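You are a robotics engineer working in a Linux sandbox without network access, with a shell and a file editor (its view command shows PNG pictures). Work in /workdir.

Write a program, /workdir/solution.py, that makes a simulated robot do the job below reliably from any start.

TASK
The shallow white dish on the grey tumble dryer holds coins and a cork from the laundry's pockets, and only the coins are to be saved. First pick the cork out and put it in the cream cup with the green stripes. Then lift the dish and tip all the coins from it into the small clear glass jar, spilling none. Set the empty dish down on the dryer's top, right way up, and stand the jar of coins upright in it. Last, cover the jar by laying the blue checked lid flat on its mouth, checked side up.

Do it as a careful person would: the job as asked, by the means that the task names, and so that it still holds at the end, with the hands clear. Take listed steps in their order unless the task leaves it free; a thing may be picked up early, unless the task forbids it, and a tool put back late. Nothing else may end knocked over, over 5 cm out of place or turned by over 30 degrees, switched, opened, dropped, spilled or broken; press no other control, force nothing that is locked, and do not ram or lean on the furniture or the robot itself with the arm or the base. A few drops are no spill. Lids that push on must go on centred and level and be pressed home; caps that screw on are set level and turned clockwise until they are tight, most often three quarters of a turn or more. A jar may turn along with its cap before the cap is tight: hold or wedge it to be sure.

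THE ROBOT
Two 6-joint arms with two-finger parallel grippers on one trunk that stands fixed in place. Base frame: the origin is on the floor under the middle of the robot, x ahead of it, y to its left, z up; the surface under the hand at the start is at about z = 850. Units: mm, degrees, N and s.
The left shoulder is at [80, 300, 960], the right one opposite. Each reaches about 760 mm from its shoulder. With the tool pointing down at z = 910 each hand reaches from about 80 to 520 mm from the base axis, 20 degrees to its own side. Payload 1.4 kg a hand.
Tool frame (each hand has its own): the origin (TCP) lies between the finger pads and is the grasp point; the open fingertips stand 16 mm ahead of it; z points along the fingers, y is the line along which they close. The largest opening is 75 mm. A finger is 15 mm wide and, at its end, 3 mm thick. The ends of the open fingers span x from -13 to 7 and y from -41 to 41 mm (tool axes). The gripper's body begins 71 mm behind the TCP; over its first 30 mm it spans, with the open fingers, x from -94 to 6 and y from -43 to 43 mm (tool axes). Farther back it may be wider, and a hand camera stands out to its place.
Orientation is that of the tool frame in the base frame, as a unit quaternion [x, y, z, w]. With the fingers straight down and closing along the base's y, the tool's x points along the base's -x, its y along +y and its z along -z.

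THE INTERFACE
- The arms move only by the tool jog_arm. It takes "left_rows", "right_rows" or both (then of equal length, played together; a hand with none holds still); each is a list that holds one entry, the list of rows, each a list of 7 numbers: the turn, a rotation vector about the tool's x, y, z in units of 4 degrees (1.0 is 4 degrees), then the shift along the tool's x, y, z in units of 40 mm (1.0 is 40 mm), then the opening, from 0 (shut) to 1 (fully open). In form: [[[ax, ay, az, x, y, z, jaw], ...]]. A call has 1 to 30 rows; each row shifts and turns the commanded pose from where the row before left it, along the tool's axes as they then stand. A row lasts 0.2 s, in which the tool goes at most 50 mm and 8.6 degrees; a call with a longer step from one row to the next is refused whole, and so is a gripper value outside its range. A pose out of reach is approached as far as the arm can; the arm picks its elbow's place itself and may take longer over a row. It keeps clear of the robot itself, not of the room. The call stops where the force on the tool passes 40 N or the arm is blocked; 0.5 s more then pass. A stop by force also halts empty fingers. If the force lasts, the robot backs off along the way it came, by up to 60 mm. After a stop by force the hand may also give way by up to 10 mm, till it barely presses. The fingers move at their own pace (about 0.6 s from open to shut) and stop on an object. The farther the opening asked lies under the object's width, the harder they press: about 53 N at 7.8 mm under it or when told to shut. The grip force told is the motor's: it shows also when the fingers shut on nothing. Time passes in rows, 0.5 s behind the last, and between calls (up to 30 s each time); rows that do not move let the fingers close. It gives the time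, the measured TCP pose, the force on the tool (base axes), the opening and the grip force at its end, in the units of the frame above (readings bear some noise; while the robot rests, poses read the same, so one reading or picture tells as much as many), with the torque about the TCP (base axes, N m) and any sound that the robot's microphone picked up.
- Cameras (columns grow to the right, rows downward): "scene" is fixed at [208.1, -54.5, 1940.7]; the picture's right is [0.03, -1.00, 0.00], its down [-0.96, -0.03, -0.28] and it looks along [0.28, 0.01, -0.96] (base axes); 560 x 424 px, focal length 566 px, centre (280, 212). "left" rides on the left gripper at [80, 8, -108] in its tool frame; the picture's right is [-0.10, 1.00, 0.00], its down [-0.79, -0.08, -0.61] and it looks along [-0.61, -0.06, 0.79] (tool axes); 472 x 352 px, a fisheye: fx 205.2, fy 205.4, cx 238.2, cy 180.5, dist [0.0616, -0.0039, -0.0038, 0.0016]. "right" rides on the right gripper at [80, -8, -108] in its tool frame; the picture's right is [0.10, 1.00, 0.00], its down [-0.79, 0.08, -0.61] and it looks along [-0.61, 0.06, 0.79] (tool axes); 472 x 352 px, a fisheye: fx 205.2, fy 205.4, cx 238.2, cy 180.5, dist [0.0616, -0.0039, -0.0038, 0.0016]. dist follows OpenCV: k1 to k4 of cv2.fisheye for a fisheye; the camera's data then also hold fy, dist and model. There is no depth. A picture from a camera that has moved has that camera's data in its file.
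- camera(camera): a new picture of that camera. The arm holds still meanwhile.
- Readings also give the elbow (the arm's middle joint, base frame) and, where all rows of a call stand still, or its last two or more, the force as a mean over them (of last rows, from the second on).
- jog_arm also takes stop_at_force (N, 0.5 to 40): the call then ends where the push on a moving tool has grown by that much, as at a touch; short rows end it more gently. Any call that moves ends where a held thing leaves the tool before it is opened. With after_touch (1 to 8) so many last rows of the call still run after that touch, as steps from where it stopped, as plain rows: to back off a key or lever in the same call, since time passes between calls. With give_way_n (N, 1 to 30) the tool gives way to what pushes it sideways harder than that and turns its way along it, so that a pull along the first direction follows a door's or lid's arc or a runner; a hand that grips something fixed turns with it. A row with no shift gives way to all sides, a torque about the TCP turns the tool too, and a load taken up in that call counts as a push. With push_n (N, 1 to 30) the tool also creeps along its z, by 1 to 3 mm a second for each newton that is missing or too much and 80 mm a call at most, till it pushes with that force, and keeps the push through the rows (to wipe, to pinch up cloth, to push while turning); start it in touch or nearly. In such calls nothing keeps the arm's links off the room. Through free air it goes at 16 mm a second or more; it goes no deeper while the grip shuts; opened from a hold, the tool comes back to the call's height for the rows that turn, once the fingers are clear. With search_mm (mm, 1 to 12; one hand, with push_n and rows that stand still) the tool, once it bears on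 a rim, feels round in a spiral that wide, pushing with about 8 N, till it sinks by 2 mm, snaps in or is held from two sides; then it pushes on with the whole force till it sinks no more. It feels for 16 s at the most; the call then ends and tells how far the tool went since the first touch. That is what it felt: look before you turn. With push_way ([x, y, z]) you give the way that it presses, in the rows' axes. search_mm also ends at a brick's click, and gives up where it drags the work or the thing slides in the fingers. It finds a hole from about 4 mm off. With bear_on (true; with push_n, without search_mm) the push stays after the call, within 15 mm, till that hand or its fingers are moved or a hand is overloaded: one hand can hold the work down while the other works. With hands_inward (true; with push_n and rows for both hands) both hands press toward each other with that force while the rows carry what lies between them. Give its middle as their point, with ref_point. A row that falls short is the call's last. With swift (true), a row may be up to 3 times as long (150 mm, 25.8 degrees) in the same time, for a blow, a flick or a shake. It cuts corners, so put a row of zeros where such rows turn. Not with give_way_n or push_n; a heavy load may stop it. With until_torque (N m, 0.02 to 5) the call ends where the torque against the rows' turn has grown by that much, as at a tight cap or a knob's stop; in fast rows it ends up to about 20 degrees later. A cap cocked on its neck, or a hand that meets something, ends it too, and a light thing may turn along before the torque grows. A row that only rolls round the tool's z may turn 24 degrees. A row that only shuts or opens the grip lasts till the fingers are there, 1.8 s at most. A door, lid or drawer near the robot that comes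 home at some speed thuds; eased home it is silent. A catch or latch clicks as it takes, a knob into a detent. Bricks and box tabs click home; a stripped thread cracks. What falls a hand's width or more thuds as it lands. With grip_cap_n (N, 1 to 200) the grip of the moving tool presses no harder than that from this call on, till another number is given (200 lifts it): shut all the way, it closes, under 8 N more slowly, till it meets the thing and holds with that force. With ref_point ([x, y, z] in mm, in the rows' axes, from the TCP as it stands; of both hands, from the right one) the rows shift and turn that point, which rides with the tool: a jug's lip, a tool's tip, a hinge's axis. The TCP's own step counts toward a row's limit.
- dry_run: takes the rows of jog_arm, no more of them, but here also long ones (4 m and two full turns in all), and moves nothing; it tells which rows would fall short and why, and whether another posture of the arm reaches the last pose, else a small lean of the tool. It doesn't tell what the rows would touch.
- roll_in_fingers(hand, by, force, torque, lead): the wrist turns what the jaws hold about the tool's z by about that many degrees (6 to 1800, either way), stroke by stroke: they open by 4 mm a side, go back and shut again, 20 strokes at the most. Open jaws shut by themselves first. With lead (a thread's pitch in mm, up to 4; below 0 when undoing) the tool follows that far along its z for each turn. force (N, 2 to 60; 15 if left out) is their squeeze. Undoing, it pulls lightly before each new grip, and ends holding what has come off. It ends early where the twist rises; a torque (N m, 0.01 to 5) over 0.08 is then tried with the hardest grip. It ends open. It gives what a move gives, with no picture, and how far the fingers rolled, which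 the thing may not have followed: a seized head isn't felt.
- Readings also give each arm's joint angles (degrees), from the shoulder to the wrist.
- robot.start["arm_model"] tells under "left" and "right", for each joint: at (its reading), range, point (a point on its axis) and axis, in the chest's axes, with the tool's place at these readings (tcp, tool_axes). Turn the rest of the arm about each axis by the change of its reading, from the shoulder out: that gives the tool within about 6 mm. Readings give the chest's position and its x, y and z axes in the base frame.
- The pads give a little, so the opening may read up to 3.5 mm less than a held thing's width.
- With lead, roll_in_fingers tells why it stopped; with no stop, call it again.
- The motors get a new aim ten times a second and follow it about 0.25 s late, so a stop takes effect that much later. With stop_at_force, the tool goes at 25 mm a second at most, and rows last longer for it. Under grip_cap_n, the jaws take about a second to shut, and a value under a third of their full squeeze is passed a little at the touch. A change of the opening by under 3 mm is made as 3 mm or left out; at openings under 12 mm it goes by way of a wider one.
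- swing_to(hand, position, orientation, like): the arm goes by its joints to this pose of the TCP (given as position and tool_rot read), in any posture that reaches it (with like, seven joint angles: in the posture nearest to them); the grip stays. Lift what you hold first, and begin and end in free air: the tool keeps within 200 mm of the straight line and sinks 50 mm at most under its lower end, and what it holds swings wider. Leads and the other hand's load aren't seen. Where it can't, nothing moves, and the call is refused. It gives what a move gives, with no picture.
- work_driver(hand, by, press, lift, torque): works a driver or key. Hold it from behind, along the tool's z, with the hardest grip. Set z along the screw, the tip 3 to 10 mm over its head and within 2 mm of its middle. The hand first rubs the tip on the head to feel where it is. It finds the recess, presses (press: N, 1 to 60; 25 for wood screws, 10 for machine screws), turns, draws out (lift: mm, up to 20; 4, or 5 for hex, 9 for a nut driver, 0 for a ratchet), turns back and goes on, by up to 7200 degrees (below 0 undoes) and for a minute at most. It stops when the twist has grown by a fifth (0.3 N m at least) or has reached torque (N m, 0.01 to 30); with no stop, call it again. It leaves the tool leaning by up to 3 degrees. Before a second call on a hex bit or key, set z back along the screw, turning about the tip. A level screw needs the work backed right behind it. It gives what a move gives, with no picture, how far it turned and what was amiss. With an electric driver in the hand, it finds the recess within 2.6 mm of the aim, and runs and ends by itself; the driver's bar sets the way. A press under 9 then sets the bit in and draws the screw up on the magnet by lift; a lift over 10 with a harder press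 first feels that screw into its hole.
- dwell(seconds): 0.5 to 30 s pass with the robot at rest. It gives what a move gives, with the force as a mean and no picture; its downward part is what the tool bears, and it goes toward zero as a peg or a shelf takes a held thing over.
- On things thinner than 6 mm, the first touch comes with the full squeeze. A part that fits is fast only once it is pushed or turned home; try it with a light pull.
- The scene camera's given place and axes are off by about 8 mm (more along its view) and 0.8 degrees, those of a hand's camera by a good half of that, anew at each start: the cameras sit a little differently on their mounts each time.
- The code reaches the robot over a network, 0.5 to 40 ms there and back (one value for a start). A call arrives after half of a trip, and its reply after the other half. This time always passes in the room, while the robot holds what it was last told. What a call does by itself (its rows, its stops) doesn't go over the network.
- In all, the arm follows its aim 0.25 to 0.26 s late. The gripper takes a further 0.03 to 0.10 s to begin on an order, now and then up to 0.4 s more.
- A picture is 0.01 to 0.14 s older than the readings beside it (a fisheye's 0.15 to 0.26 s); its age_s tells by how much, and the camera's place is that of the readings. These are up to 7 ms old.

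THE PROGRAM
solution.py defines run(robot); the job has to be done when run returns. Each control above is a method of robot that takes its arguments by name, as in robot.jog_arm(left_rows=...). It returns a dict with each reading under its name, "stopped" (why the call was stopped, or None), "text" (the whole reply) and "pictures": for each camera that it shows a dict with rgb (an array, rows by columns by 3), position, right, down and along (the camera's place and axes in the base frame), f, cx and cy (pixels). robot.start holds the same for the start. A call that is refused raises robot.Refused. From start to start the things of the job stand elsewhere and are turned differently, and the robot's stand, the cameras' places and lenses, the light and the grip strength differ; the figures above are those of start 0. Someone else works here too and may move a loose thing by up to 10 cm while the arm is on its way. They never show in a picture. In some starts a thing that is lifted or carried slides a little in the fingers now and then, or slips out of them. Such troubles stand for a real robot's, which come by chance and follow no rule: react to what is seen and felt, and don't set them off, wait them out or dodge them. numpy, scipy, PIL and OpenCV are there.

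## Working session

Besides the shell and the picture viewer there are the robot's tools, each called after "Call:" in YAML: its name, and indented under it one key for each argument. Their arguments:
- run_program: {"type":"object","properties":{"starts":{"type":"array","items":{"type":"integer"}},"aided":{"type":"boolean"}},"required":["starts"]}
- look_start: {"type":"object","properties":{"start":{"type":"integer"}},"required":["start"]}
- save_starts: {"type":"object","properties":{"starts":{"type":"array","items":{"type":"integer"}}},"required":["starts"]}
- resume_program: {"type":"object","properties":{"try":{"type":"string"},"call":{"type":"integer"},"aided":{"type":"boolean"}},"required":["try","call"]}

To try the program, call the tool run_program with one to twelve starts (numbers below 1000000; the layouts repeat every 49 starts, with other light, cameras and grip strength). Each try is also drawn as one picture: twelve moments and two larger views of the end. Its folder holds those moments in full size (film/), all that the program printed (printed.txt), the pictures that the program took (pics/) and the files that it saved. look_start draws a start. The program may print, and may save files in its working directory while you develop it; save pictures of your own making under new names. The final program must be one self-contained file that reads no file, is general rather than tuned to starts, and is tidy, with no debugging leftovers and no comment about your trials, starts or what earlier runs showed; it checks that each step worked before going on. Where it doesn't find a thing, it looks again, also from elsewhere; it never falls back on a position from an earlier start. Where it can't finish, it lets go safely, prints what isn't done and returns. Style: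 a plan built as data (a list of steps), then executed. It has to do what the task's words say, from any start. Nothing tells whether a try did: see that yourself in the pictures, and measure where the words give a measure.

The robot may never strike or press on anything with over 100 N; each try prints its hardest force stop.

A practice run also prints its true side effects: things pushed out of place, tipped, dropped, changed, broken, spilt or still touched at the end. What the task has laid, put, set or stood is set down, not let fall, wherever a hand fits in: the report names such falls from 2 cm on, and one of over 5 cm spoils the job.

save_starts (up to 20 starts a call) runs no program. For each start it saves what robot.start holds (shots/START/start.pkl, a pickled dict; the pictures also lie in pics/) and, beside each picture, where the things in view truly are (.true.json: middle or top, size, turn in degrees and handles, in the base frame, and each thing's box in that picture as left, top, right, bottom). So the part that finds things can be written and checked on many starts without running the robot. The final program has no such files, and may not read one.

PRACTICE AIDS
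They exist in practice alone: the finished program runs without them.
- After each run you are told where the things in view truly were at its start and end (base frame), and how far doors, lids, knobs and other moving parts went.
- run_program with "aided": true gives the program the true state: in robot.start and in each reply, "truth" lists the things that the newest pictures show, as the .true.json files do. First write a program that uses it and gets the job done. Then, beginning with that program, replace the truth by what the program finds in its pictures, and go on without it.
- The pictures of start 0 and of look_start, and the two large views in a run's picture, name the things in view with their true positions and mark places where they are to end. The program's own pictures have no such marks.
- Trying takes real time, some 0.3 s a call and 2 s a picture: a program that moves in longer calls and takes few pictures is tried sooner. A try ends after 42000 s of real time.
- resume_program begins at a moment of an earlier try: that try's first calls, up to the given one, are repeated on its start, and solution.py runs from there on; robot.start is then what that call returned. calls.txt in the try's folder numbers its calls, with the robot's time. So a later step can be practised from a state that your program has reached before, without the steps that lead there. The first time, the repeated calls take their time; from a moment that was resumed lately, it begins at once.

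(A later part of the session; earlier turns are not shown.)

```bash
cd /workdir && cat dev/p8_*.py dev/p9_*.py
```

```text
# ---------------------------------------------------------------- looking and moving about

def camera_pose(picture):
    axes = np.array([picture['right'], picture['down'], picture['along']]).T
    return pose(Rotation.from_matrix(axes).as_matrix(), picture['position'])


def camera_mount(hand):
    """Where a hand's camera is meant to sit in its tool frame."""
    side = 1 if hand == 'left' else -1
    return camera_pose({'right': (-0.0975 * side, 0.9952, 0), 'down': (-0.7873, -0.077 * side, -0.6117),
                        'along': (-0.6087, -0.0597 * side, 0.7911), 'position': (80, 8 * side, -108.4)})


class Robot:
    """Both hands and all cameras: looks, finds things, and picks them up and puts them down."""

    def __init__(self, robot):
        self.robot, self.world = robot, World()
        self.hands = [Hand(name, robot, self.world) for name in HANDS]
        self.top = None
        self.wanted = ['cup', 'dish', 'lid', 'jar', 'cork']
        self.missing, self.alarms = set(self.wanted), Counter()
        self.world.put('scene', camera_pose(robot.start['pictures']['scene']), spread(0.6, (6, 6, 12)))
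        for hand in self.hands:
            self.world.put(hand.name + ' eye', camera_mount(hand.name), spread(0.35, (3, 3.5, 5)), hand.name)

    @property
    def things(self):
        """The poses of all known things that no hand holds."""
        return {name: self.world[name] for name in PROFILE if name in self.world and not self.world.parent[name]}

    def holder(self, name):
        return next((hand for hand in self.hands if hand.load == name), None)

    def view(self, camera):
        """A fresh picture in which the robot's own parts are marked."""
        view = View(camera if camera == 'scene' else camera + ' eye',
                    self.robot.camera(camera=camera)['pictures'][camera])
        into = inverse(self.world[view.frame])
        for hand in self.hands:
            blocks = [apply(into @ hand.tool, block) for block in gripper_blocks(hand.width)]
            if hand.name != camera:
                blocks += [apply(into, block) for block in hand.arm.blocks(hand.read)]
            for block in blocks:
                if hand.name == camera or block[:, 2].min() > 10:
                    view.blank(block)
        return view

    def grow_doubts(self):
        """Allow for all that may have changed since the last look."""
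        for hand in self.hands:
            distance, angle = gap(hand.last_seen, hand.read)
            hand.last_seen = hand.read
            if distance + angle > 0.3:
                self.world.loosen(hand.name, spread(min(1.5, 0.3 + distance / 250 + angle / 70),
                                                    min(4.0, 0.8 + distance / 50 + angle / 30)))
                if hand.load:
                    self.world.loosen(hand.load, sliding(self.world.local[hand.load]))
        for name, frame in self.things.items():
            touched = any(clearance(apply(hand.tool, hand_points(round(hand.width, -1))), {name: frame}, False) < 8
                          for hand in self.hands)
            self.world.loosen(name, standing(3 if touched else 0.4) if lean(frame) < 5 else resting(frame, 3))

    def look(self, *cameras, sought=()):
        """Correct the world by new pictures; returns the views and the things seen in them.

        Where a hand's camera misses its load or a sought thing, the load or the hand may be further off.
        """
        self.grow_doubts()
        world, views = self.world, [self.view(camera) for camera in cameras]
        fit, seen = world.matched(views)
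        for hand, view in itertools.product(self.hands, views):
            if view.frame != hand.name + ' eye':
                continue
            if hand.load and fit.borne_out(seen, hand.load, view) < 0.7:
                slid = world.with_slide(view, hand.load, fit.borne_out(seen, hand.load, view))
                if slid:
                    world, (fit, seen) = slid, slid.matched(views)
            if not all(fit.borne_out(seen, name, view) for name in sought):
                looser = world.copy()
                looser.loosen(hand.name, spread(1.5, 5))
                looser, seen_looser = looser.matched(views)
                if all(looser.borne_out(seen_looser, name, view) for name in sought):
                    fit, seen = looser, seen_looser
        self.world.adopt(fit)
        return views, seen

    def watch(self, hand, *names, scene=False):
        """Look, and stop if one of these things is gone, unless that has twice proved a false alarm."""
        views, seen = self.look(hand.name, *['scene'] * scene, sought=names)
        for name in names:
            if not self.world.borne_out(seen, name) and not scene:
                seen = seen + self.look('scene')[1]
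            if not self.world.borne_out(seen, name) and self.alarms[name] < 2:
                self.alarms[name] += 1
                self.missing.add(name)
                raise Setback(f'the {name} is not where it was')
        return views

    def find(self, view, name):
        """Search a whole picture for a thing; tells whether it was found."""
        if self.top is None and name == 'jar' and self.things:
            self.top = find_top(self.world, view)
        region = np.array([(250, -600), (950, 600)])
        if self.top is not None:
            region = np.array([self.top[0] - (30, 100), (self.top[0, 0] + TOP_DEPTH, self.top[1, 1] + 100)])
        best = np.inf, None
        for seat in seats(name):
            trial = self.world.copy()
            trial.forget(name)
            merit = search(trial, view, name, candidates(trial, view, name, seat, region))
            if merit and 1 - merit < best[0] - 0.05:
                best = 1 - merit, trial
            if best[0] < 0.25:
                break
        if best[1]:
            if name in self.world and gap(self.world[name], best[1][name])[0] > 8:
                self.alarms[name] = 0
            self.world.adopt(best[1])
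        return bool(best[1])

    def take_stock(self, camera):
        """Check on all things in one picture, and search it for those that are not where they were."""
        (view,), seen = self.look(camera)
        for name in self.wanted:
            if self.holder(name) or self.world.borne_out(seen, name):
                self.missing.discard(name)
            elif name in self.missing or (camera == 'scene' and self.world.expected(view, name)[3] > 0.6):
                self.missing.add(name)
                if self.find(view, name):
                    self.missing.discard(name)
        return view

    def viewpoints(self):
        """Cameras to look through in turn; the arms move between them to open up new views."""
        yield 'scene'
        yield from (hand.name for hand in self.hands if not self.parked(hand))
        self.clear_hands()
        yield 'scene'
        for (inward, out), hand in itertools.product(((35, 330), (5, 380), (30, 480)), self.hands):
            self.travel(hand, self.aloft(hand, inward, out))
            yield hand.name
            self.park(hand)

    def survey(self, *needed):
        for camera in self.viewpoints():
            self.take_stock(camera)
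            lost = [name for name in needed if name in self.missing]
            if not lost:
                return
        raise Setback(f'the {lost[0]} was not found')

    def bulk(self, hand, tool):
        """Points all over a hand and its load at this pose."""
        points = hand_points(round(hand.width, -1))
        if hand.load:
            points = np.vstack([points, apply(self.world.local[hand.load], thing_points(hand.load))])
        return apply(tool, points)

    def room(self, hand, tool):
        """How far a hand and its load would be from the top and all other things."""
        points = self.bulk(hand, tool)
        return min(clearance(points, self.things), points[:, 2].min() - TOP)

    def clear_of_things(self, hand, tool):
        """The lowest pose above this one from which the hand can travel."""
        poses = [lifted(hand, tool, by) for by in range(0, 130, 10)]
        return next((each for each in poses if self.room(hand, each) >= 20), poses[-1])

    def confirm_free(self, hand, tool, *besides):
        """Stop if, by what is known now, a pose is out of reach or another thing is in its way."""
        if hand.ease(tool) < -1 or clearance(self.bulk(hand, tool), without(self.things, *besides), False) < 0:
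            raise Setback(f'the place chosen for the {hand.name} hand does not do any more')

    def travel(self, hand, goal):
        """Go up, across and down to a pose, no higher than it takes to keep clear."""
        ends = [self.clear_of_things(hand, end) for end in (hand.tool, goal)]
        for height in min(end[2, 3] for end in ends) + np.arange(0, 260, 20):
            first, last = (lifted(hand, end, max(0, height - end[2, 3])) for end in ends)
            across = hand.sweep(first, last, 18 if hand.load else 30)
            if min(self.room(hand, tool) for tool in across) > 16:
                path = between(hand.tool, first, 12, 4) + across + between(last, goal, 12, 4)
                return hand.follow(path, sag=hand.load in ('dish', 'jar'))
        raise Setback(f'there is no free way for the {hand.name} hand')

    @staticmethod
    def aloft(hand, inward, out):
        """A pose high over the top, with the arm swung so far inward and stretched so far out."""
        yaw = -inward * np.sign(hand.arm.base[1])
        return hand.as_true(pose(aim(yaw, 65), hand.arm.base + out * level(yaw) + (TOP + 150) * UP))

    def parked(self, hand):
        return gap(hand.tool, self.aloft(hand, -40, 330))[0] < 30

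    def park(self, hand):
        if not self.parked(hand):
            self.travel(hand, self.aloft(hand, -40, 330))

    def clear_hands(self):
        for hand in self.hands:
            if hand.load:
                self.set_aside(hand)
            self.park(hand)

    def home_in(self, hand, goal, *names, within=1.5, scene=False):
        """Look and correct until the hand is at goal(), which follows what is seen."""
        for _ in range(3):
            hand.settle(goal(), within)
            self.watch(hand, *names, scene=scene)
            if hand.error(goal()) < 2 * within:
                return hand.settle(goal(), within, 2)
        if hand.error(goal()) > 3 * within:
            raise Setback(f'the {hand.name} hand does not get to its place')

    def pick_up(self, name, grip):
        hand, world = grip.hand, self.world

        def goal(up=0, back=0):
            return lifted(hand, shifted(grip.tool, world.at(name) - back * grip.tool[:3, 2]), up)

        self.park(next(other for other in self.hands if other is not hand))
        far, near = {'dish': ((30, 35), (0, 28)), 'jar': ((70, 0), (45, 0))}.get(name, ((60, 0), (22, 0)))
        hand.jaw = max(38, OPENING[name])
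        self.travel(hand, goal(*far))
        self.watch(hand, name)
        self.take_stock('scene')
        self.confirm_free(hand, goal(), name)
        self.home_in(hand, lambda: goal(*near), name, within=2.0)
        if name == 'dish':
            hand.move(goal(0, 11), 5)
            hand.open(OPENING[name])
        self.home_in(hand, goal, *[name] * (name != 'jar'))
        hand.shut(GRIP_FORCE[name])
        if not hand.grips(name):
            self.missing.add(name)
            raise Setback(f'the fingers missed the {name}')
        world.put(name, inverse(hand.tool) @ world[name], spread(5, 3) if name == 'dish' else spread(2, 1.5), hand.name)
        hand.load = name
        hand.move(lifted(hand, hand.tool, 35 if name == 'dish' else 25), 5)
        self.look(hand.name)
        return hand

    def put_down(self, hand, goal, *targets, hover=25):
        """Carry the load to goal(), which follows what is seen, let go and draw back."""
        name, world = hand.load, self.world
        self.travel(hand, self.clear_of_things(hand, lifted(hand, goal(), hover + 10)))
        self.watch(hand, *targets[:1], scene=True)
        self.take_stock('scene')
        self.confirm_free(hand, goal(), *targets)
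        self.home_in(hand, lambda: lifted(hand, goal(), hover), *targets[:1], within=2.0)
        hand.move(lifted(hand, goal(), 7), 4)
        self.look(hand.name)
        for _ in range(3):
            if hand.tool[2, 3] > goal()[2, 3] + 2:
                hand.move(lifted(hand, goal(), -1), 3)
        foot = (*world.at(name)[:2], (goal() @ world.local[name])[2, 3])
        hand.open(hand.width + (12 if name in ('dish', 'cork') else OPEN))
        hand.load = None
        world.put(name, pose(at=foot), standing(3))
        for target in targets:
            world.loosen(target, standing(2))
        if name == 'dish':
            hand.move(shifted(hand.tool, -30 * hand.tool[:3, 2]), 5, sag=0)
        hand.move(lifted(hand, hand.tool, 55), 8, sag=0)
        return self.look(hand.name)

    def stand(self, hand, foot, *targets):
        """Stand the load upright with its foot at foot(), which follows what is seen."""
        name = hand.load
        yaw = set_down_heading(hand, name, self.world.local[name], foot(), without(self.things, *targets))[1]
        if yaw is None:
            self.set_aside(hand)
            raise Setback(f'the {name} has to be taken anew')
        self.put_down(hand, lambda: upright(self.world.local[name], yaw, foot()), *targets)

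    def set_aside(self, hand, drawback=None):
        """Stand the load on a free spot of the top, near by unless drawback(spot) speaks against it."""
        name, things, best = hand.load, self.things, (np.inf, None)
        astray = [things[other][:3, 3] for other in self.missing if other in things]
        spots = [(cost + np.linalg.norm(spot - self.world.at(name)) / 40
                  + 50 * any(np.linalg.norm(spot - at) < 160 + RADIUS[name] for at in astray), spot)
                 for cost, spot in free_spots(self.top, things, RADIUS[name])]
        for cost, spot in sorted(spots, key=lambda item: item[0]):
            if cost < best[0]:
                effort, yaw = set_down_heading(hand, name, self.world.local[name], spot, things)
                if cost + effort < best[0]:
                    best = cheapest([best, (cost + effort + (drawback(spot) if drawback else 0), (spot, yaw))])
        if best[1] is None:
            raise Setback(f'there is no free spot for the {name}')
        spot, yaw = best[1]
        self.put_down(hand, lambda: upright(self.world.local[name], yaw, spot))

    def recover(self):
        """After a setback: feel what the hands still hold, and bring them out into free air."""
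        for hand in self.hands:
            if self.parked(hand):
                continue
            load, hand.load = hand.load, None
            hand.play([hand.told] * 5)
            if load and hand.grips(load):
                hand.load = load
            elif load:
                self.world.forget(load)
                self.missing.add(load)
            if not hand.load:
                hand.open(hand.width + 12)
                if self.room(hand, hand.tool) < 15:
                    hand.move(shifted(hand.tool, -28 * hand.tool[:3, 2]), 5, sag=0)
            hand.move(self.clear_of_things(hand, hand.tool if hand.load else lifted(hand, hand.tool, 50)), 6)


# ---------------------------------------------------------------- the steps and their checks

def get_ready(bot):
    """Raise the hands, learn from the fingers how their cameras sit, and find all things."""
    for hand in bot.hands:
        if not bot.parked(hand):
            hand.move(lifted(hand, hand.tool, max(0, TOP + 120 - hand.tool[2, 3])), 25)
            hand.move(bot.aloft(hand, 0, 330), 20)
            bot.world.adopt(bot.world.fitted([(bot.view(hand.name), hand.name)])[0])
            bot.park(hand)
    bot.survey(*bot.wanted)


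def all_found(bot):
    return not bot.missing


def take(bot, name, plan, movable):
    """Pick a thing up by the grip that plan(things) gives; if none is good, first shift the movable thing."""
    if bot.holder(name):
        return bot.holder(name)
    cost, grip = plan(bot.things)
    if cost > 2.4 * HALT_COST:
        detour, halt = plan_halt(bot.hands, bot.top, movable, bot.things, plan)
        if detour + HALT_COST < cost:
            bot.stand(bot.pick_up(movable, halt[0]), lambda: halt[1])
            bot.survey(movable, name)
            grip = plan(bot.things)[1]
    if grip is None:
        raise Setback(f'no hand can bring the {name} to its place')
    return bot.pick_up(name, grip)


def cup_shows_cork(bot):
    bot.world.forget('cork')
    bot.missing.add('cork')
    bot.clear_hands()
    return warm_share(bot.world, bot.look('scene')[0][0], 'cup') > 0.04


def move_cork(bot):
    world = bot.world
    if 'cork' not in world and cup_shows_cork(bot):
        return
    bot.survey('cork', 'cup')
    hand = take(bot, 'cork', partial(plan_cork, bot.hands), 'cork')

    def lowest():
        tool = into_cup(hand, world.local['cork'], bot.things)[1]
        if tool is None:
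            bot.set_aside(hand)
            raise Setback('the cork has to be taken anew')
        return lambda: shifted(tool, world.at('cup'))

    bot.travel(hand, bot.clear_of_things(hand, lowest()()))
    bot.watch(hand, 'cup')
    bot.put_down(hand, lowest(), 'cup', hover=30)


def cork_in_cup(bot):
    """The cork shows in the cup or, since the cup's wall may hide it, is nowhere else."""
    if not cup_shows_cork(bot) and bot.find(bot.view('scene'), 'cork'):
        if np.linalg.norm(bot.world.at('cork') - bot.world.at('cup')) > RADIUS['cup']:
            return False
    bot.world.forget('cork')
    bot.wanted.remove('cork')
    return True


def coins_in(bot, views):
    return [coin for view in views for coin in find_coins(bot.world, view) or []]


def heap(coins):
    """The middle of the coins on the dish's floor."""
    return np.mean(coins, axis=0) * (1, 1, 0) if coins else np.zeros(3)


def tip_coins(bot):
    world = bot.world
    bot.survey('dish', 'jar')
    coins = world['dish'][:3, :3] @ heap(coins_in(bot, [bot.view('scene')]))
    hand = take(bot, 'dish', lambda things: plan_pour(bot.hands, things, coins), 'jar')
    coins = heap(coins_in(bot, bot.look(hand.name, 'scene')[0]))
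    pour = best_pour(hand, world.local['dish'], bot.things, coins)[1]
    if pour is None:
        bot.set_aside(hand)
        raise Setback('the dish has to be taken anew')
    lanes = [-COIN_RADIUS, COIN_RADIUS]

    def tipped(tilt, up=0.0, back=0.0):
        aside = np.clip(min(lanes) + max(lanes), -7, 7)
        return pouring(pour, tilt, world.at('jar'), (-back, -aside, up)) @ inverse(world.local['dish'])

    def look_at_coins(tilt):
        seen = coins_in(bot, bot.watch(hand, *['jar'] * (tilt < 85), scene=True))
        if tilt < 85:
            lanes.extend(coin @ level(pour.lip + 90) for coin in seen if coin @ level(pour.lip) > 5)
        return seen

    bot.travel(hand, tipped(0, 5, 45))
    bot.watch(hand, 'jar', scene=True)
    bot.take_stock('scene')
    for tilt in (20, 45, 70, 95, FULL_TILT - 5):
        bot.confirm_free(hand, tipped(tilt), 'jar')
    try:
        hand.follow([tipped(tilt, 8, 38 - tilt) for tilt in np.linspace(0, 38, 30)])
        look_at_coins(38)
        bot.home_in(hand, lambda: tipped(44), 'jar', within=2.0, scene=True)
        for tilt in TILTS:
            if hand.ease(tipped(tilt)) < 0.5 or headroom(tipped(tilt), 10) < 4:
                break
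            hand.move(tipped(tilt), 2)
            hand.settle(tipped(tilt), 2.5, 2)
            if not look_at_coins(tilt) and tilt >= FULL_TILT:
                break
    finally:
        if hand.grips('dish'):
            reached = lean(world['dish'])
            hand.follow([tipped(tilt, min(15, reached - tilt), (reached - tilt) / 3)
                         for tilt in np.linspace(reached, 0, 30)])


def coins_in_jar(bot):
    """The dish shows empty, and the jar shows coins."""
    views = bot.look(bot.holder('dish').name, 'scene')[0]
    return not coins_in(bot, views) and any(warm_share(bot.world, view, 'jar') > 0.03 for view in views)


def set_dish_down(bot):
    def drawback(spot):
        things = {**bot.things, 'dish': pose(at=spot)}
        return (min(100, transfer(bot.hands, 'jar', things, spot + FLOOR * UP)[0])
                + min(100, transfer(bot.hands, 'lid', without(things, 'jar'), spot + HEIGHT['jar'] * UP)[0]))

    bot.take_stock('scene')
    if bot.holder('dish'):
        bot.set_aside(bot.holder('dish'), drawback)


def dish_stands(bot):
    bot.survey('dish')
    return not bot.holder('dish')


def stack(name, onto, bot):
    def foot():
        return bot.world.at(onto) + RESTS[name, onto] * UP

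    bot.survey(name, onto)
    hand = take(bot, name, lambda things: transfer(bot.hands, name, things, foot(), [onto]), name)
    bot.stand(hand, foot, onto)


def stacked(name, onto, within, bot):
    """With the hands out of the way, one thing shows level and centred on the other."""
    bot.clear_hands()
    bot.survey(name)
    offset = bot.world.at(name) - bot.world.at(onto)
    return np.linalg.norm(offset[:2]) < within and abs(offset[2] - RESTS[name, onto]) < 5


# ---------------------------------------------------------------- the plan

Step = namedtuple('Step', 'words act check')
ATTEMPTS = 6
HALT_COST = 25.0

PLAN = [
    Step('find the dish, the cork, the cup, the jar and the lid', get_ready, all_found),
    Step('put the cork in the cup', move_cork, cork_in_cup),
    Step('tip the coins into the jar', tip_coins, coins_in_jar),
    Step('set the empty dish down', set_dish_down, dish_stands),
    Step('stand the jar in the dish', partial(stack, 'jar', 'dish'), partial(stacked, 'jar', 'dish', 12)),
    Step('lay the lid on the jar', partial(stack, 'lid', 'jar'), partial(stacked, 'lid', 'jar', 7)),
]


def carry_out(bot, step):
    """Try a step until its check holds; tells whether it came to."""
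    bot.alarms.clear()
    for attempt in range(ATTEMPTS):
        try:
            if attempt:
                bot.recover()
            step.act(bot)
            if step.check(bot):
                return True
            print(f'The check failed: {step.words}.')
        except Setback as setback:
            print(f'Setback: {setback}.')
    return False


def let_go(bot):
    for act in (bot.recover, bot.clear_hands):
        try:
            act()
        except Setback as setback:
            print(f'Setback while letting go: {setback}.')


def run(robot):
    bot = Robot(robot)
    for index, step in enumerate(PLAN):
        if not carry_out(bot, step):
            let_go(bot)
            print('Not done: ' + '; '.join(rest.words for rest in PLAN[index:]) + '.')
            return
    print('All steps are done.')
```

```bash
cd /workdir && cat dev/p2_*.py dev/p3_*.py dev/p4_*.py
```

```text
# ---------------------------------------------------------------- pictures

TINTS = {'light': (0.3, 0.45, 0.25), 'either': (0.3, 0.45, 0.25),
         'dark': (-0.3, -0.45, -0.25), 'glass': (-0.3, -0.45, -0.25),
         'blue': (-1.2, 0.0, 0.8), 'brown': (0.8, 0.0, -1.0), 'green': (-1.0, 1.0, -0.5)}


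class View:
    """One picture, white-balanced, with its lens."""

    def __init__(self, frame, picture):
        self.frame = frame
        self.focal = np.array([picture['f'], picture.get('fy', picture['f'])])
        self.centre = np.array([picture['cx'], picture['cy']]) - 0.5
        self.bend = picture['dist'] if picture.get('model') == 'fisheye' else None
        rgb = np.asarray(picture['rgb'], np.float32)
        rows, columns = np.indices(rgb.shape[:2])
        self.clear = np.zeros(rgb.shape[:2], bool)
        self.clear[3:-3, 3:-3] = True
        if self.bend is not None:
            self.clear &= np.hypot(columns - self.centre[0], rows - self.centre[1]) < 1.13 * self.focal[0]
        grey = self.clear & (rgb.min(2) > 60) & (rgb.min(2) > 0.7 * rgb.max(2)) & (rgb.max(2) < 175)
        self.rgb = rgb / np.median(rgb[grey if grey.sum() > 500 else self.clear], axis=0).clip(20)
        self.tints = {}

    def project(self, points):
        """Pixels of points given in the camera's frame."""
        across, depth = points[..., :2], points[..., 2:]
        if self.bend is None:
            return self.centre + self.focal * across / np.maximum(depth, 1.0)
        radius = np.linalg.norm(across, axis=-1, keepdims=True) + 1e-9
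        angle = np.minimum(np.arctan2(radius, depth), 1.7)
        bent = angle * np.polyval([*self.bend[::-1], 1.0], angle ** 2)
        return self.centre + self.focal * across * bent / radius

    def tint(self, name):
        if name not in self.tints:
            self.tints[name] = cv2.GaussianBlur(self.rgb @ np.float32(TINTS[name]), (0, 0), 0.7)
        return self.tints[name]

    def response(self, tint, pixels, inward):
        """How much more of a tint there is inside these edge points than outside."""
        image, along = self.tint(tint), inward[..., ::-1] * [1.3, -1.3]

        def strip(offset):
            middle = pixels + offset * inward
            return sum(sample(image, middle + k * along) for k in (-1, 0, 1)) / 3

        if tint == 'glass':
            band = strip(1.0)
            return np.minimum(band - strip(-1.0), band - np.minimum(strip(4.0), strip(8.0)) + 0.02)
        step = strip(1.0) - strip(-1.0)
        return np.abs(step) if tint == 'either' else step

    def blank(self, corners):
        """Mark a convex block, given in the camera's frame, as being in the way."""
        cover = np.zeros(self.clear.shape, np.uint8)
        hull = cv2.convexHull(np.int32(np.clip(self.project(corners), -2000, 2000)))
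        cv2.polylines(cv2.fillConvexPoly(cover, hull, 1), [hull], True, 1, 5)
        self.clear &= cover == 0


def sample(image, pixels):
    """Bilinear values of an image at an array of pixels, 0 outside."""
    if not pixels.size:
        return np.zeros(pixels.shape[:-1] + image.shape[2:])
    flat = np.float32(pixels).reshape(len(pixels), -1, 2)
    values = cv2.remap(np.float32(image), flat, None, cv2.INTER_LINEAR)
    return values.reshape(pixels.shape[:-1] + image.shape[2:])


# ---------------------------------------------------------------- shapes

# Each thing is a solid of revolution: (radius, height) from its foot to its top.
PROFILE = {
    'dish': np.array([(36.0, 0.0), (54.5, 22.8)]),
    'cup': np.array([(24.0, 0.0), (37.0, 15.0), (44.0, 35.0), (46.9, 56.2)]),
    'lid': np.array([(32.9, 0.0), (33.2, 7.0), (32.5, 9.0)]),
    'cork': np.array([(11.4, 0.5), (11.1, 37.8)]),
    'jar': np.array([(24.8, 1.5), (26.8, 5.0), (26.7, 54.0), (23.9, 67.4)]),
}
RADIUS = {name: profile[:, 0].max() for name, profile in PROFILE.items()}
HEIGHT = {name: profile[-1, 1] for name, profile in PROFILE.items()}
FLOOR = 8.0                 # of the dish, above its foot
COIN_RADIUS = 12.0
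# How high one thing's foot is over another's when it rests in or on it.
RESTS = {('cork', 'dish'): FLOOR, ('cork', 'cup'): 5.0, ('jar', 'dish'): FLOOR, ('lid', 'jar'): 68.0}
DISH_SKIN = np.array([(33.3, 0.0), (54.4, 22.5), (53.1, 24.0)])
CUP_STRIPE = np.array([(44.3, 42.4), (45.5, 50.8)])

# Points on an edge, its direction there, the way to its inner side, and that side's tint.
Edges = namedtuple('Edges', 'points along inward tint')


def join(*parts):
    return Edges(*(np.concatenate(field) for field in zip(*parts)))


def pick(edges, keep):
    return Edges(*(field[keep] for field in edges))


def ring(radius, z, tint, count=48, inward=None):
    points, outward = circle(radius, z, count), circle(1, 0, count)
    inward = -outward if inward is None else np.tile(inward, (count, 1))
    return Edges(points, np.cross(UP, outward), inward, np.full(count, tint))


def outline(profile, eye, tint, count=56):
    """The silhouette of a solid of revolution seen from a point in its own frame."""
    points = np.vstack([circle(radius, z) for radius, z in profile])
    middle = points.mean(0)
    sight = unit(middle - eye)
    across = np.linalg.svd(sight[None])[2][1:]
    flat = (points - eye) @ across.T / np.maximum((points - eye) @ sight, 1.0)[:, None]
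    loop = cv2.convexHull(np.float32(flat * 1000), returnPoints=False)[:, 0]
    loop = np.r_[loop, loop[0]]
    run = np.r_[0, np.cumsum(np.linalg.norm(np.diff(flat[loop], axis=0), axis=1))]
    marks = (np.arange(count) + 0.5) * run[-1] / count
    found = np.stack([np.interp(marks, run, axis) for axis in points[loop].T], 1)
    along = unit(np.diff(points[loop], axis=0))[np.searchsorted(run, marks) - 1]
    return Edges(found, along, unit(middle - found), np.full(count, tint))


def finger_edges(opening):
    """The outlines of both fingers as their own hand's camera sees them, in the tool frame."""
    back = np.array([(7, 1.8, 14), (7, 4.3, 2), (7, 6.2, -10), (7, 9.6, -20), (7, 14.8, -32), (7, 19.7, -44)])
    pad = np.array([(-8, 0.1, 13), (-28, 1.1, -8), (-48, 2.9, -28)])
    parts = []
    for side, (corners, way, count) in itertools.product((-1, 1), ((back, -1, 4), (pad, 1, 7))):
        corners = (corners + (0, opening / 2, 0)) * (1, side, 1)
        for a, b in zip(corners, corners[1:]):
            share = (np.arange(count)[:, None] + 0.5) / count
            parts.append(Edges(a + share * (b - a), np.tile(unit(b - a), (count, 1)),
                               np.tile([0.0, side * way, 0.0], (count, 1)), np.full(count, 'dark')))
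    return join(*parts)


def thing_edges(name, eye, held):
    """The edges by which a thing is known, as seen from a point in its own frame."""
    if name == 'dish':
        return outline(DISH_SKIN, eye, 'either', 64) if held else ring(*PROFILE[name][-1], 'light', 64)
    if name == 'cup':
        stripe = join(ring(*CUP_STRIPE[0], 'green', inward=UP), ring(*CUP_STRIPE[1], 'green', inward=-UP))
        facing = np.sum(unit(stripe.points * (1, 1, 0) - 6 * UP) * unit(eye - stripe.points), axis=1)
        return join(ring(*PROFILE[name][-1], 'light'), pick(stripe, facing > 0.3))
    if name == 'jar':
        return outline(PROFILE[name], eye, 'glass', 72)
    return outline(PROFILE[name], eye, 'blue' if name == 'lid' else 'brown')


def hides(name, points, eye):
    """Which points a thing hides from the eye, all in its frame; vessels are open at the top."""
    march = points[:, None] + unit(eye - points)[:, None] * np.arange(2, 240, 3.0)[:, None]
    radius, z = np.hypot(march[..., 0], march[..., 1]), march[..., 2]
    inside = radius < np.interp(z, PROFILE[name][:, 1] + 0.5, PROFILE[name][:, 0] + 1, left=0, right=0)
    inside &= np.arange(2, 240, 3.0) < np.linalg.norm(eye - points, axis=1)[:, None]
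    if name in ('dish', 'cup'):
        return (inside[:, :-1] & ~inside[:, 1:] & (z[:, 1:] < HEIGHT[name] + 1)).any(1) | (
            inside.any(1) & ~inside[:, 0])
    return inside.any(1)


def gripper_blocks(opening):
    """Convex blocks that enclose the gripper, as corner points in the tool frame."""
    sections = [(17, -7, 2.5), (-12, -32, 7), (-42, -66, 20), (-72, -100, 26)]
    blocks = [np.array(list(itertools.product((-96, 6), (-46, 46), (-58, -100))), float),
              np.vstack([circle(32, z, 10) + (-44, 0, 0) for z in (-100, -135)])]
    for side, pair in itertools.product((-1, 1), zip(sections, sections[1:])):
        blocks.append(np.array([(x, side * (opening / 2 + y), z)
                                for z, far, thick in pair for x in (far, 7) for y in (0, thick)]))
    return blocks


# ---------------------------------------------------------------- where everything is

def spread(degrees, mm):
    """Covariance of a pose: three turns, then three shifts."""
    return np.diag(np.r_[np.radians(np.broadcast_to(degrees, 3)), np.broadcast_to(mm, 3)] ** 2)


def standing(mm):
    return spread(0.05, (mm, mm, 0.1))


def resting(frame, mm):
    """Covariance of a thing that can only slide and swivel on a level surface."""
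    axes = np.kron(np.eye(2), frame[:3, :3])
    return axes.T @ spread((0.05, 0.05, 10), (mm, mm, 0.3)) @ axes


def sliding(held):
    """Covariance of a held thing that may have slid or swung between the pads."""
    about_pads = np.kron(np.eye(2), held[:3, :3].T)
    about_pads[3:, :3] = held[:3, :3].T @ np.cross(np.eye(3), held[:3, 3]).T
    return about_pads @ spread((1, 3, 1), (2, 0.3, 2)) @ about_pads.T


HAND_SPREAD = spread(3.0, 4.5)
CONTRAST = {**dict.fromkeys(TINTS, 0.08), 'glass': 0.035, 'green': 0.05}

# Edge points of one shape (in its frame) and where one view shows them.
Sighting = namedtuple('Sighting', 'view name points pixels normals weights')


class World:
    """Poses of the cameras, hands and things with their joint uncertainty, corrected by pictures.

    A pose is relative to its parent: a hand for that hand's camera or load, else the base.
    """

    FRAMES = ['scene', *HANDS, 'left eye', 'right eye', *PROFILE]

    def __init__(self):
        self.local, self.parent = {}, {}
        self.opening = dict.fromkeys(HANDS, OPEN)
        self.doubt = np.eye(6 * len(self.FRAMES))

    def __getitem__(self, name):
        return self[self.parent[name]] @ self.local[name] if self.parent[name] else self.local[name]

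    def __contains__(self, name):
        return name in self.local

    def copy(self):
        twin = World()
        twin.adopt(self)
        return twin

    def adopt(self, other):
        self.local, self.parent = dict(other.local), dict(other.parent)
        self.opening, self.doubt = dict(other.opening), other.doubt.copy()

    def block(self, name):
        return slice(6 * self.FRAMES.index(name), 6 * self.FRAMES.index(name) + 6)

    def at(self, name):
        return self[name][:3, 3]

    def put(self, name, frame, doubt, parent=None):
        self.local[name], self.parent[name] = frame, parent
        self.fade(name, 0.0, doubt)

    def forget(self, name):
        self.local.pop(name, None)

    def fade(self, name, kept, doubt):
        """Keep only a share of what is known about a pose and make up the rest from a prior."""
        block = self.block(name)
        self.doubt[block] *= kept
        self.doubt[:, block] *= kept
        self.doubt[block, block] += (1 - kept ** 2) * doubt

    def loosen(self, name, doubt):
        self.doubt[self.block(name), self.block(name)] += doubt

    def pixels(self, view, name, points):
        return view.project(apply(inverse(self[view.frame]) @ self[name], points))

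    def slopes(self, view, name, points):
        """How the pixels of a shape's points move with every pose: (points, 2, unknowns)."""
        placed, camera = apply(self[name], points), inverse(self[view.frame])
        seen = apply(camera, placed)
        per_mm = np.stack([view.project(seen + 0.01 * axis) - view.project(seen)
                           for axis in camera[:3, :3].T], 2) * 100
        result = np.zeros((len(points), 2, len(self.doubt)))
        for frame, sign in ((name, 1), (view.frame, -1)):
            for link in filter(None, (frame, self.parent[frame])):
                shift = per_mm @ self[link][:3, :3]
                spin = np.cross(apply(inverse(self[link]), placed)[:, None], shift)
                result[:, :, self.block(link)] += sign * np.concatenate([spin, shift], 2)
        return result

    def expected(self, view, name, unhidden=True):
        """A shape's unhidden edge points with their pixels and inward normals, and their share."""
        eye = self.at(view.frame)
        own_eye = apply(inverse(self[name]), eye)
        if name in HANDS:
            edges = finger_edges(self.opening[name])
        else:
            edges = thing_edges(name, own_eye, bool(self.parent[name]))
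        shown = np.ones(len(edges.points), bool)
        if unhidden and name in PROFILE:
            shown = sample(view.clear, self.pixels(view, name, edges.points)) > 0.99
            shown &= name != 'dish' or bool(self.parent[name]) or unit(own_eye - HEIGHT[name] * UP)[2] > 0.25
            for other in ('dish', 'cup', 'lid', 'cork'):
                if other != name and other in self:
                    into = inverse(self[other])
                    shown &= ~hides(other, apply(into @ self[name], edges.points), apply(into, eye))
        edges = pick(edges, shown)
        pixels = self.pixels(view, name, edges.points)
        normals = unit(self.pixels(view, name, edges.points + 0.1 * edges.along) - pixels)[:, ::-1] * (1, -1)
        inward = self.pixels(view, name, edges.points + 0.1 * edges.inward) - pixels
        normals *= np.sign(np.sum(normals * inward, axis=1))[:, None]
        return edges, pixels, normals, shown.mean()

    @staticmethod
    def strength(view, edges, pixels, normals):
        """Edge response at trial pixels (points, trials, 2), in units of a clear edge."""
        result = np.zeros(pixels.shape[:2])
        for tint in set(edges.tint):
            rows = edges.tint == tint
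            result[rows] = view.response(tint, pixels[rows], normals[rows, None]) / CONTRAST[tint]
        return result

    def trace(self, view, name, edges, pixels, normals, reach):
        """Find each edge point in the picture along its normal."""
        steps = np.arange(-reach - 1, reach + 1.01, 0.25)
        strength = self.strength(view, edges, pixels[:, None] + steps[:, None] * normals[:, None], normals)
        strength = ndimage.gaussian_filter1d(strength, 1.5, axis=1, mode='nearest')
        before, peak, after = strength[:, :-2], strength[:, 1:-1], strength[:, 2:]
        merit = np.where((peak > before) & (peak >= after), peak, 0) * np.exp(-0.5 * (steps[1:-1] / reach) ** 2)
        best = np.arange(len(pixels)), merit.argmax(1)
        curve = np.minimum(before + after - 2 * peak, -1e-9)[best]
        offset = steps[1:-1][best[1]] + 0.25 * np.clip((before - after)[best] / (2 * curve), -1, 1)
        weights = np.where(merit[best] > 0, np.clip(1.5 * peak[best] - 0.5, 0, 1), 0)
        return Sighting(view, name, edges.points, pixels + offset[:, None] * normals, normals, weights)

    def spot(self, view, name):
        """Search for a shape wherever its uncertainty allows it to be."""
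        edges, pixels, normals, share = self.expected(view, name)
        if share < 0.25:
            return None
        slope = self.slopes(view, name, edges.points).mean(0)
        doubt = slope @ self.doubt @ slope.T + 1.5 * np.eye(2)
        reach = int(min(4 * np.sqrt(doubt.diagonal().max()), 90))
        step = 2 if reach > 16 else 1
        shifts = np.mgrid[-reach:reach + 1:step, -reach:reach + 1:step].reshape(2, -1).T
        unlikely = np.sum(shifts @ np.linalg.inv(doubt) * shifts, axis=1)
        shifts, unlikely = shifts[unlikely < 16], unlikely[unlikely < 16]
        best, found = -np.inf, None
        for scale in (0.94, 1.0, 1.06) if view.bend is not None and reach > 12 else (1.0,):
            trial = (pixels.mean(0) + (pixels - pixels.mean(0)) * scale)[:, None] + shifts
            score = np.tanh(self.strength(view, edges, trial, normals) / 1.5).mean(0) - 0.008 * unlikely
            if score.max() > best:
                best, found = score.max(), trial[:, score.argmax()]
        return self.trace(view, name, edges, found, normals, 3.0) if best > 0.2 else None

    def misses(self, sighting):
        """How far, in pixels, the found edges lie from the expected ones."""
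        expected = self.pixels(sighting.view, sighting.name, sighting.points)
        return np.sum((sighting.pixels - expected) * sighting.normals, axis=1)

    def support(self, sighting):
        """The share of a shape's unhidden edge that the picture bears out."""
        if len(sighting.points) < 10:
            return 0.0
        return float(np.mean(sighting.weights * (np.abs(self.misses(sighting)) < 1.0)))

    def borne_out(self, sightings, name, view=None):
        """The best support for a thing among some sightings, or among those of one view."""
        return max((self.support(s) for s in sightings if s.name == name and view in (None, s.view)), default=0.0)

    def solve(self, prior, sightings, tolerance):
        """Set all poses to what best fits the prior and the sightings; returns the strain on the prior."""
        firmness = np.linalg.inv(prior.doubt)
        change = np.zeros(len(firmness))
        for name, frame in prior.local.items():
            step = inverse(frame) @ self.local[name]
            change[self.block(name)] = np.r_[np.radians(turn_vector(step[:3, :3])), step[:3, 3]]
        for softness in tolerance:
            normal, pull = firmness.copy(), -firmness @ change
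            for seen in sightings:
                rows = np.einsum('pij,pi->pj', self.slopes(seen.view, seen.name, seen.points), seen.normals)
                miss = self.misses(seen)
                weights = seen.weights / (1 + (miss / softness) ** 2) ** 2 * (0.4 if seen.name == 'jar' else 1.0)
                normal += rows.T @ (rows * weights[:, None])
                pull += rows.T @ (weights * miss)
            change += np.linalg.solve(normal, pull)
            for name, frame in prior.local.items():
                step = change[self.block(name)]
                self.local[name] = frame @ pose(turn(np.degrees(step[:3])), step[3:])
        doubt = np.linalg.inv(normal)
        self.doubt = (doubt + doubt.T) / 2
        return change @ firmness @ change

    def fitted(self, wanted, search=True):
        """Fit (view, name) pairs one after another; returns the new world and the accepted sightings."""
        world, sightings, strain = self.copy(), [], 0.0
        for view, name in wanted:
            first = world.spot(view, name) if search else world.trace(view, name, *world.expected(view, name)[:3], 3.0)
            if first is None:
                continue
            trial, seen = world.copy(), sightings + [first]
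            trial.solve(self, seen, (200, 10, 3))
            for reach in (3.0, 2.0, 1.5):
                seen = [trial.trace(s.view, s.name, *trial.expected(s.view, s.name)[:3], reach) for s in seen]
                new_strain = trial.solve(self, seen, (reach, reach * 0.7))
            if trial.support(seen[-1]) > 0.45 and new_strain < strain + 22:
                world, sightings, strain = trial, seen, new_strain
        return world, sightings

    def with_slide(self, view, name, unslid):
        """A copy with a held thing swung about the pads, if the picture bears that out better; else None."""
        best, outcome = max(0.62, unslid + 0.2), None
        for swing in itertools.product((0, -9, -18, 9) if name == 'dish' else (0,), (0, -12, 12, -26, 26), (0,)):
            trial, held = self.copy(), pose(turn(swing)) @ self.local[name]
            trial.put(name, held, 4 * sliding(held) + spread(3, 1), self.parent[name])
            fit, seen = trial.fitted([(view, name)])
            if fit.borne_out(seen, name) > best:
                trial.local[name] = fit.local[name]
                best, outcome = fit.borne_out(seen, name) + 0.03, trial
        return outcome

    def matched(self, views):
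        """Fit all things in view, in the order that bears most of them out."""
        wanted = [(view, name) for name in PROFILE if name in self for view in views
                  if self.expected(view, name)[3] > 0.25]
        best, outcome = 0.0, (self, [])
        for first in range(min(3, len(wanted))):
            fit, seen = self.fitted(wanted[first:] + wanted[:first])
            merit = sum(map(fit.support, seen)) - 0.05 * first
            if merit > best:
                best, outcome = merit, (fit, seen)
            if len(seen) == len(wanted):
                break
        return outcome
```

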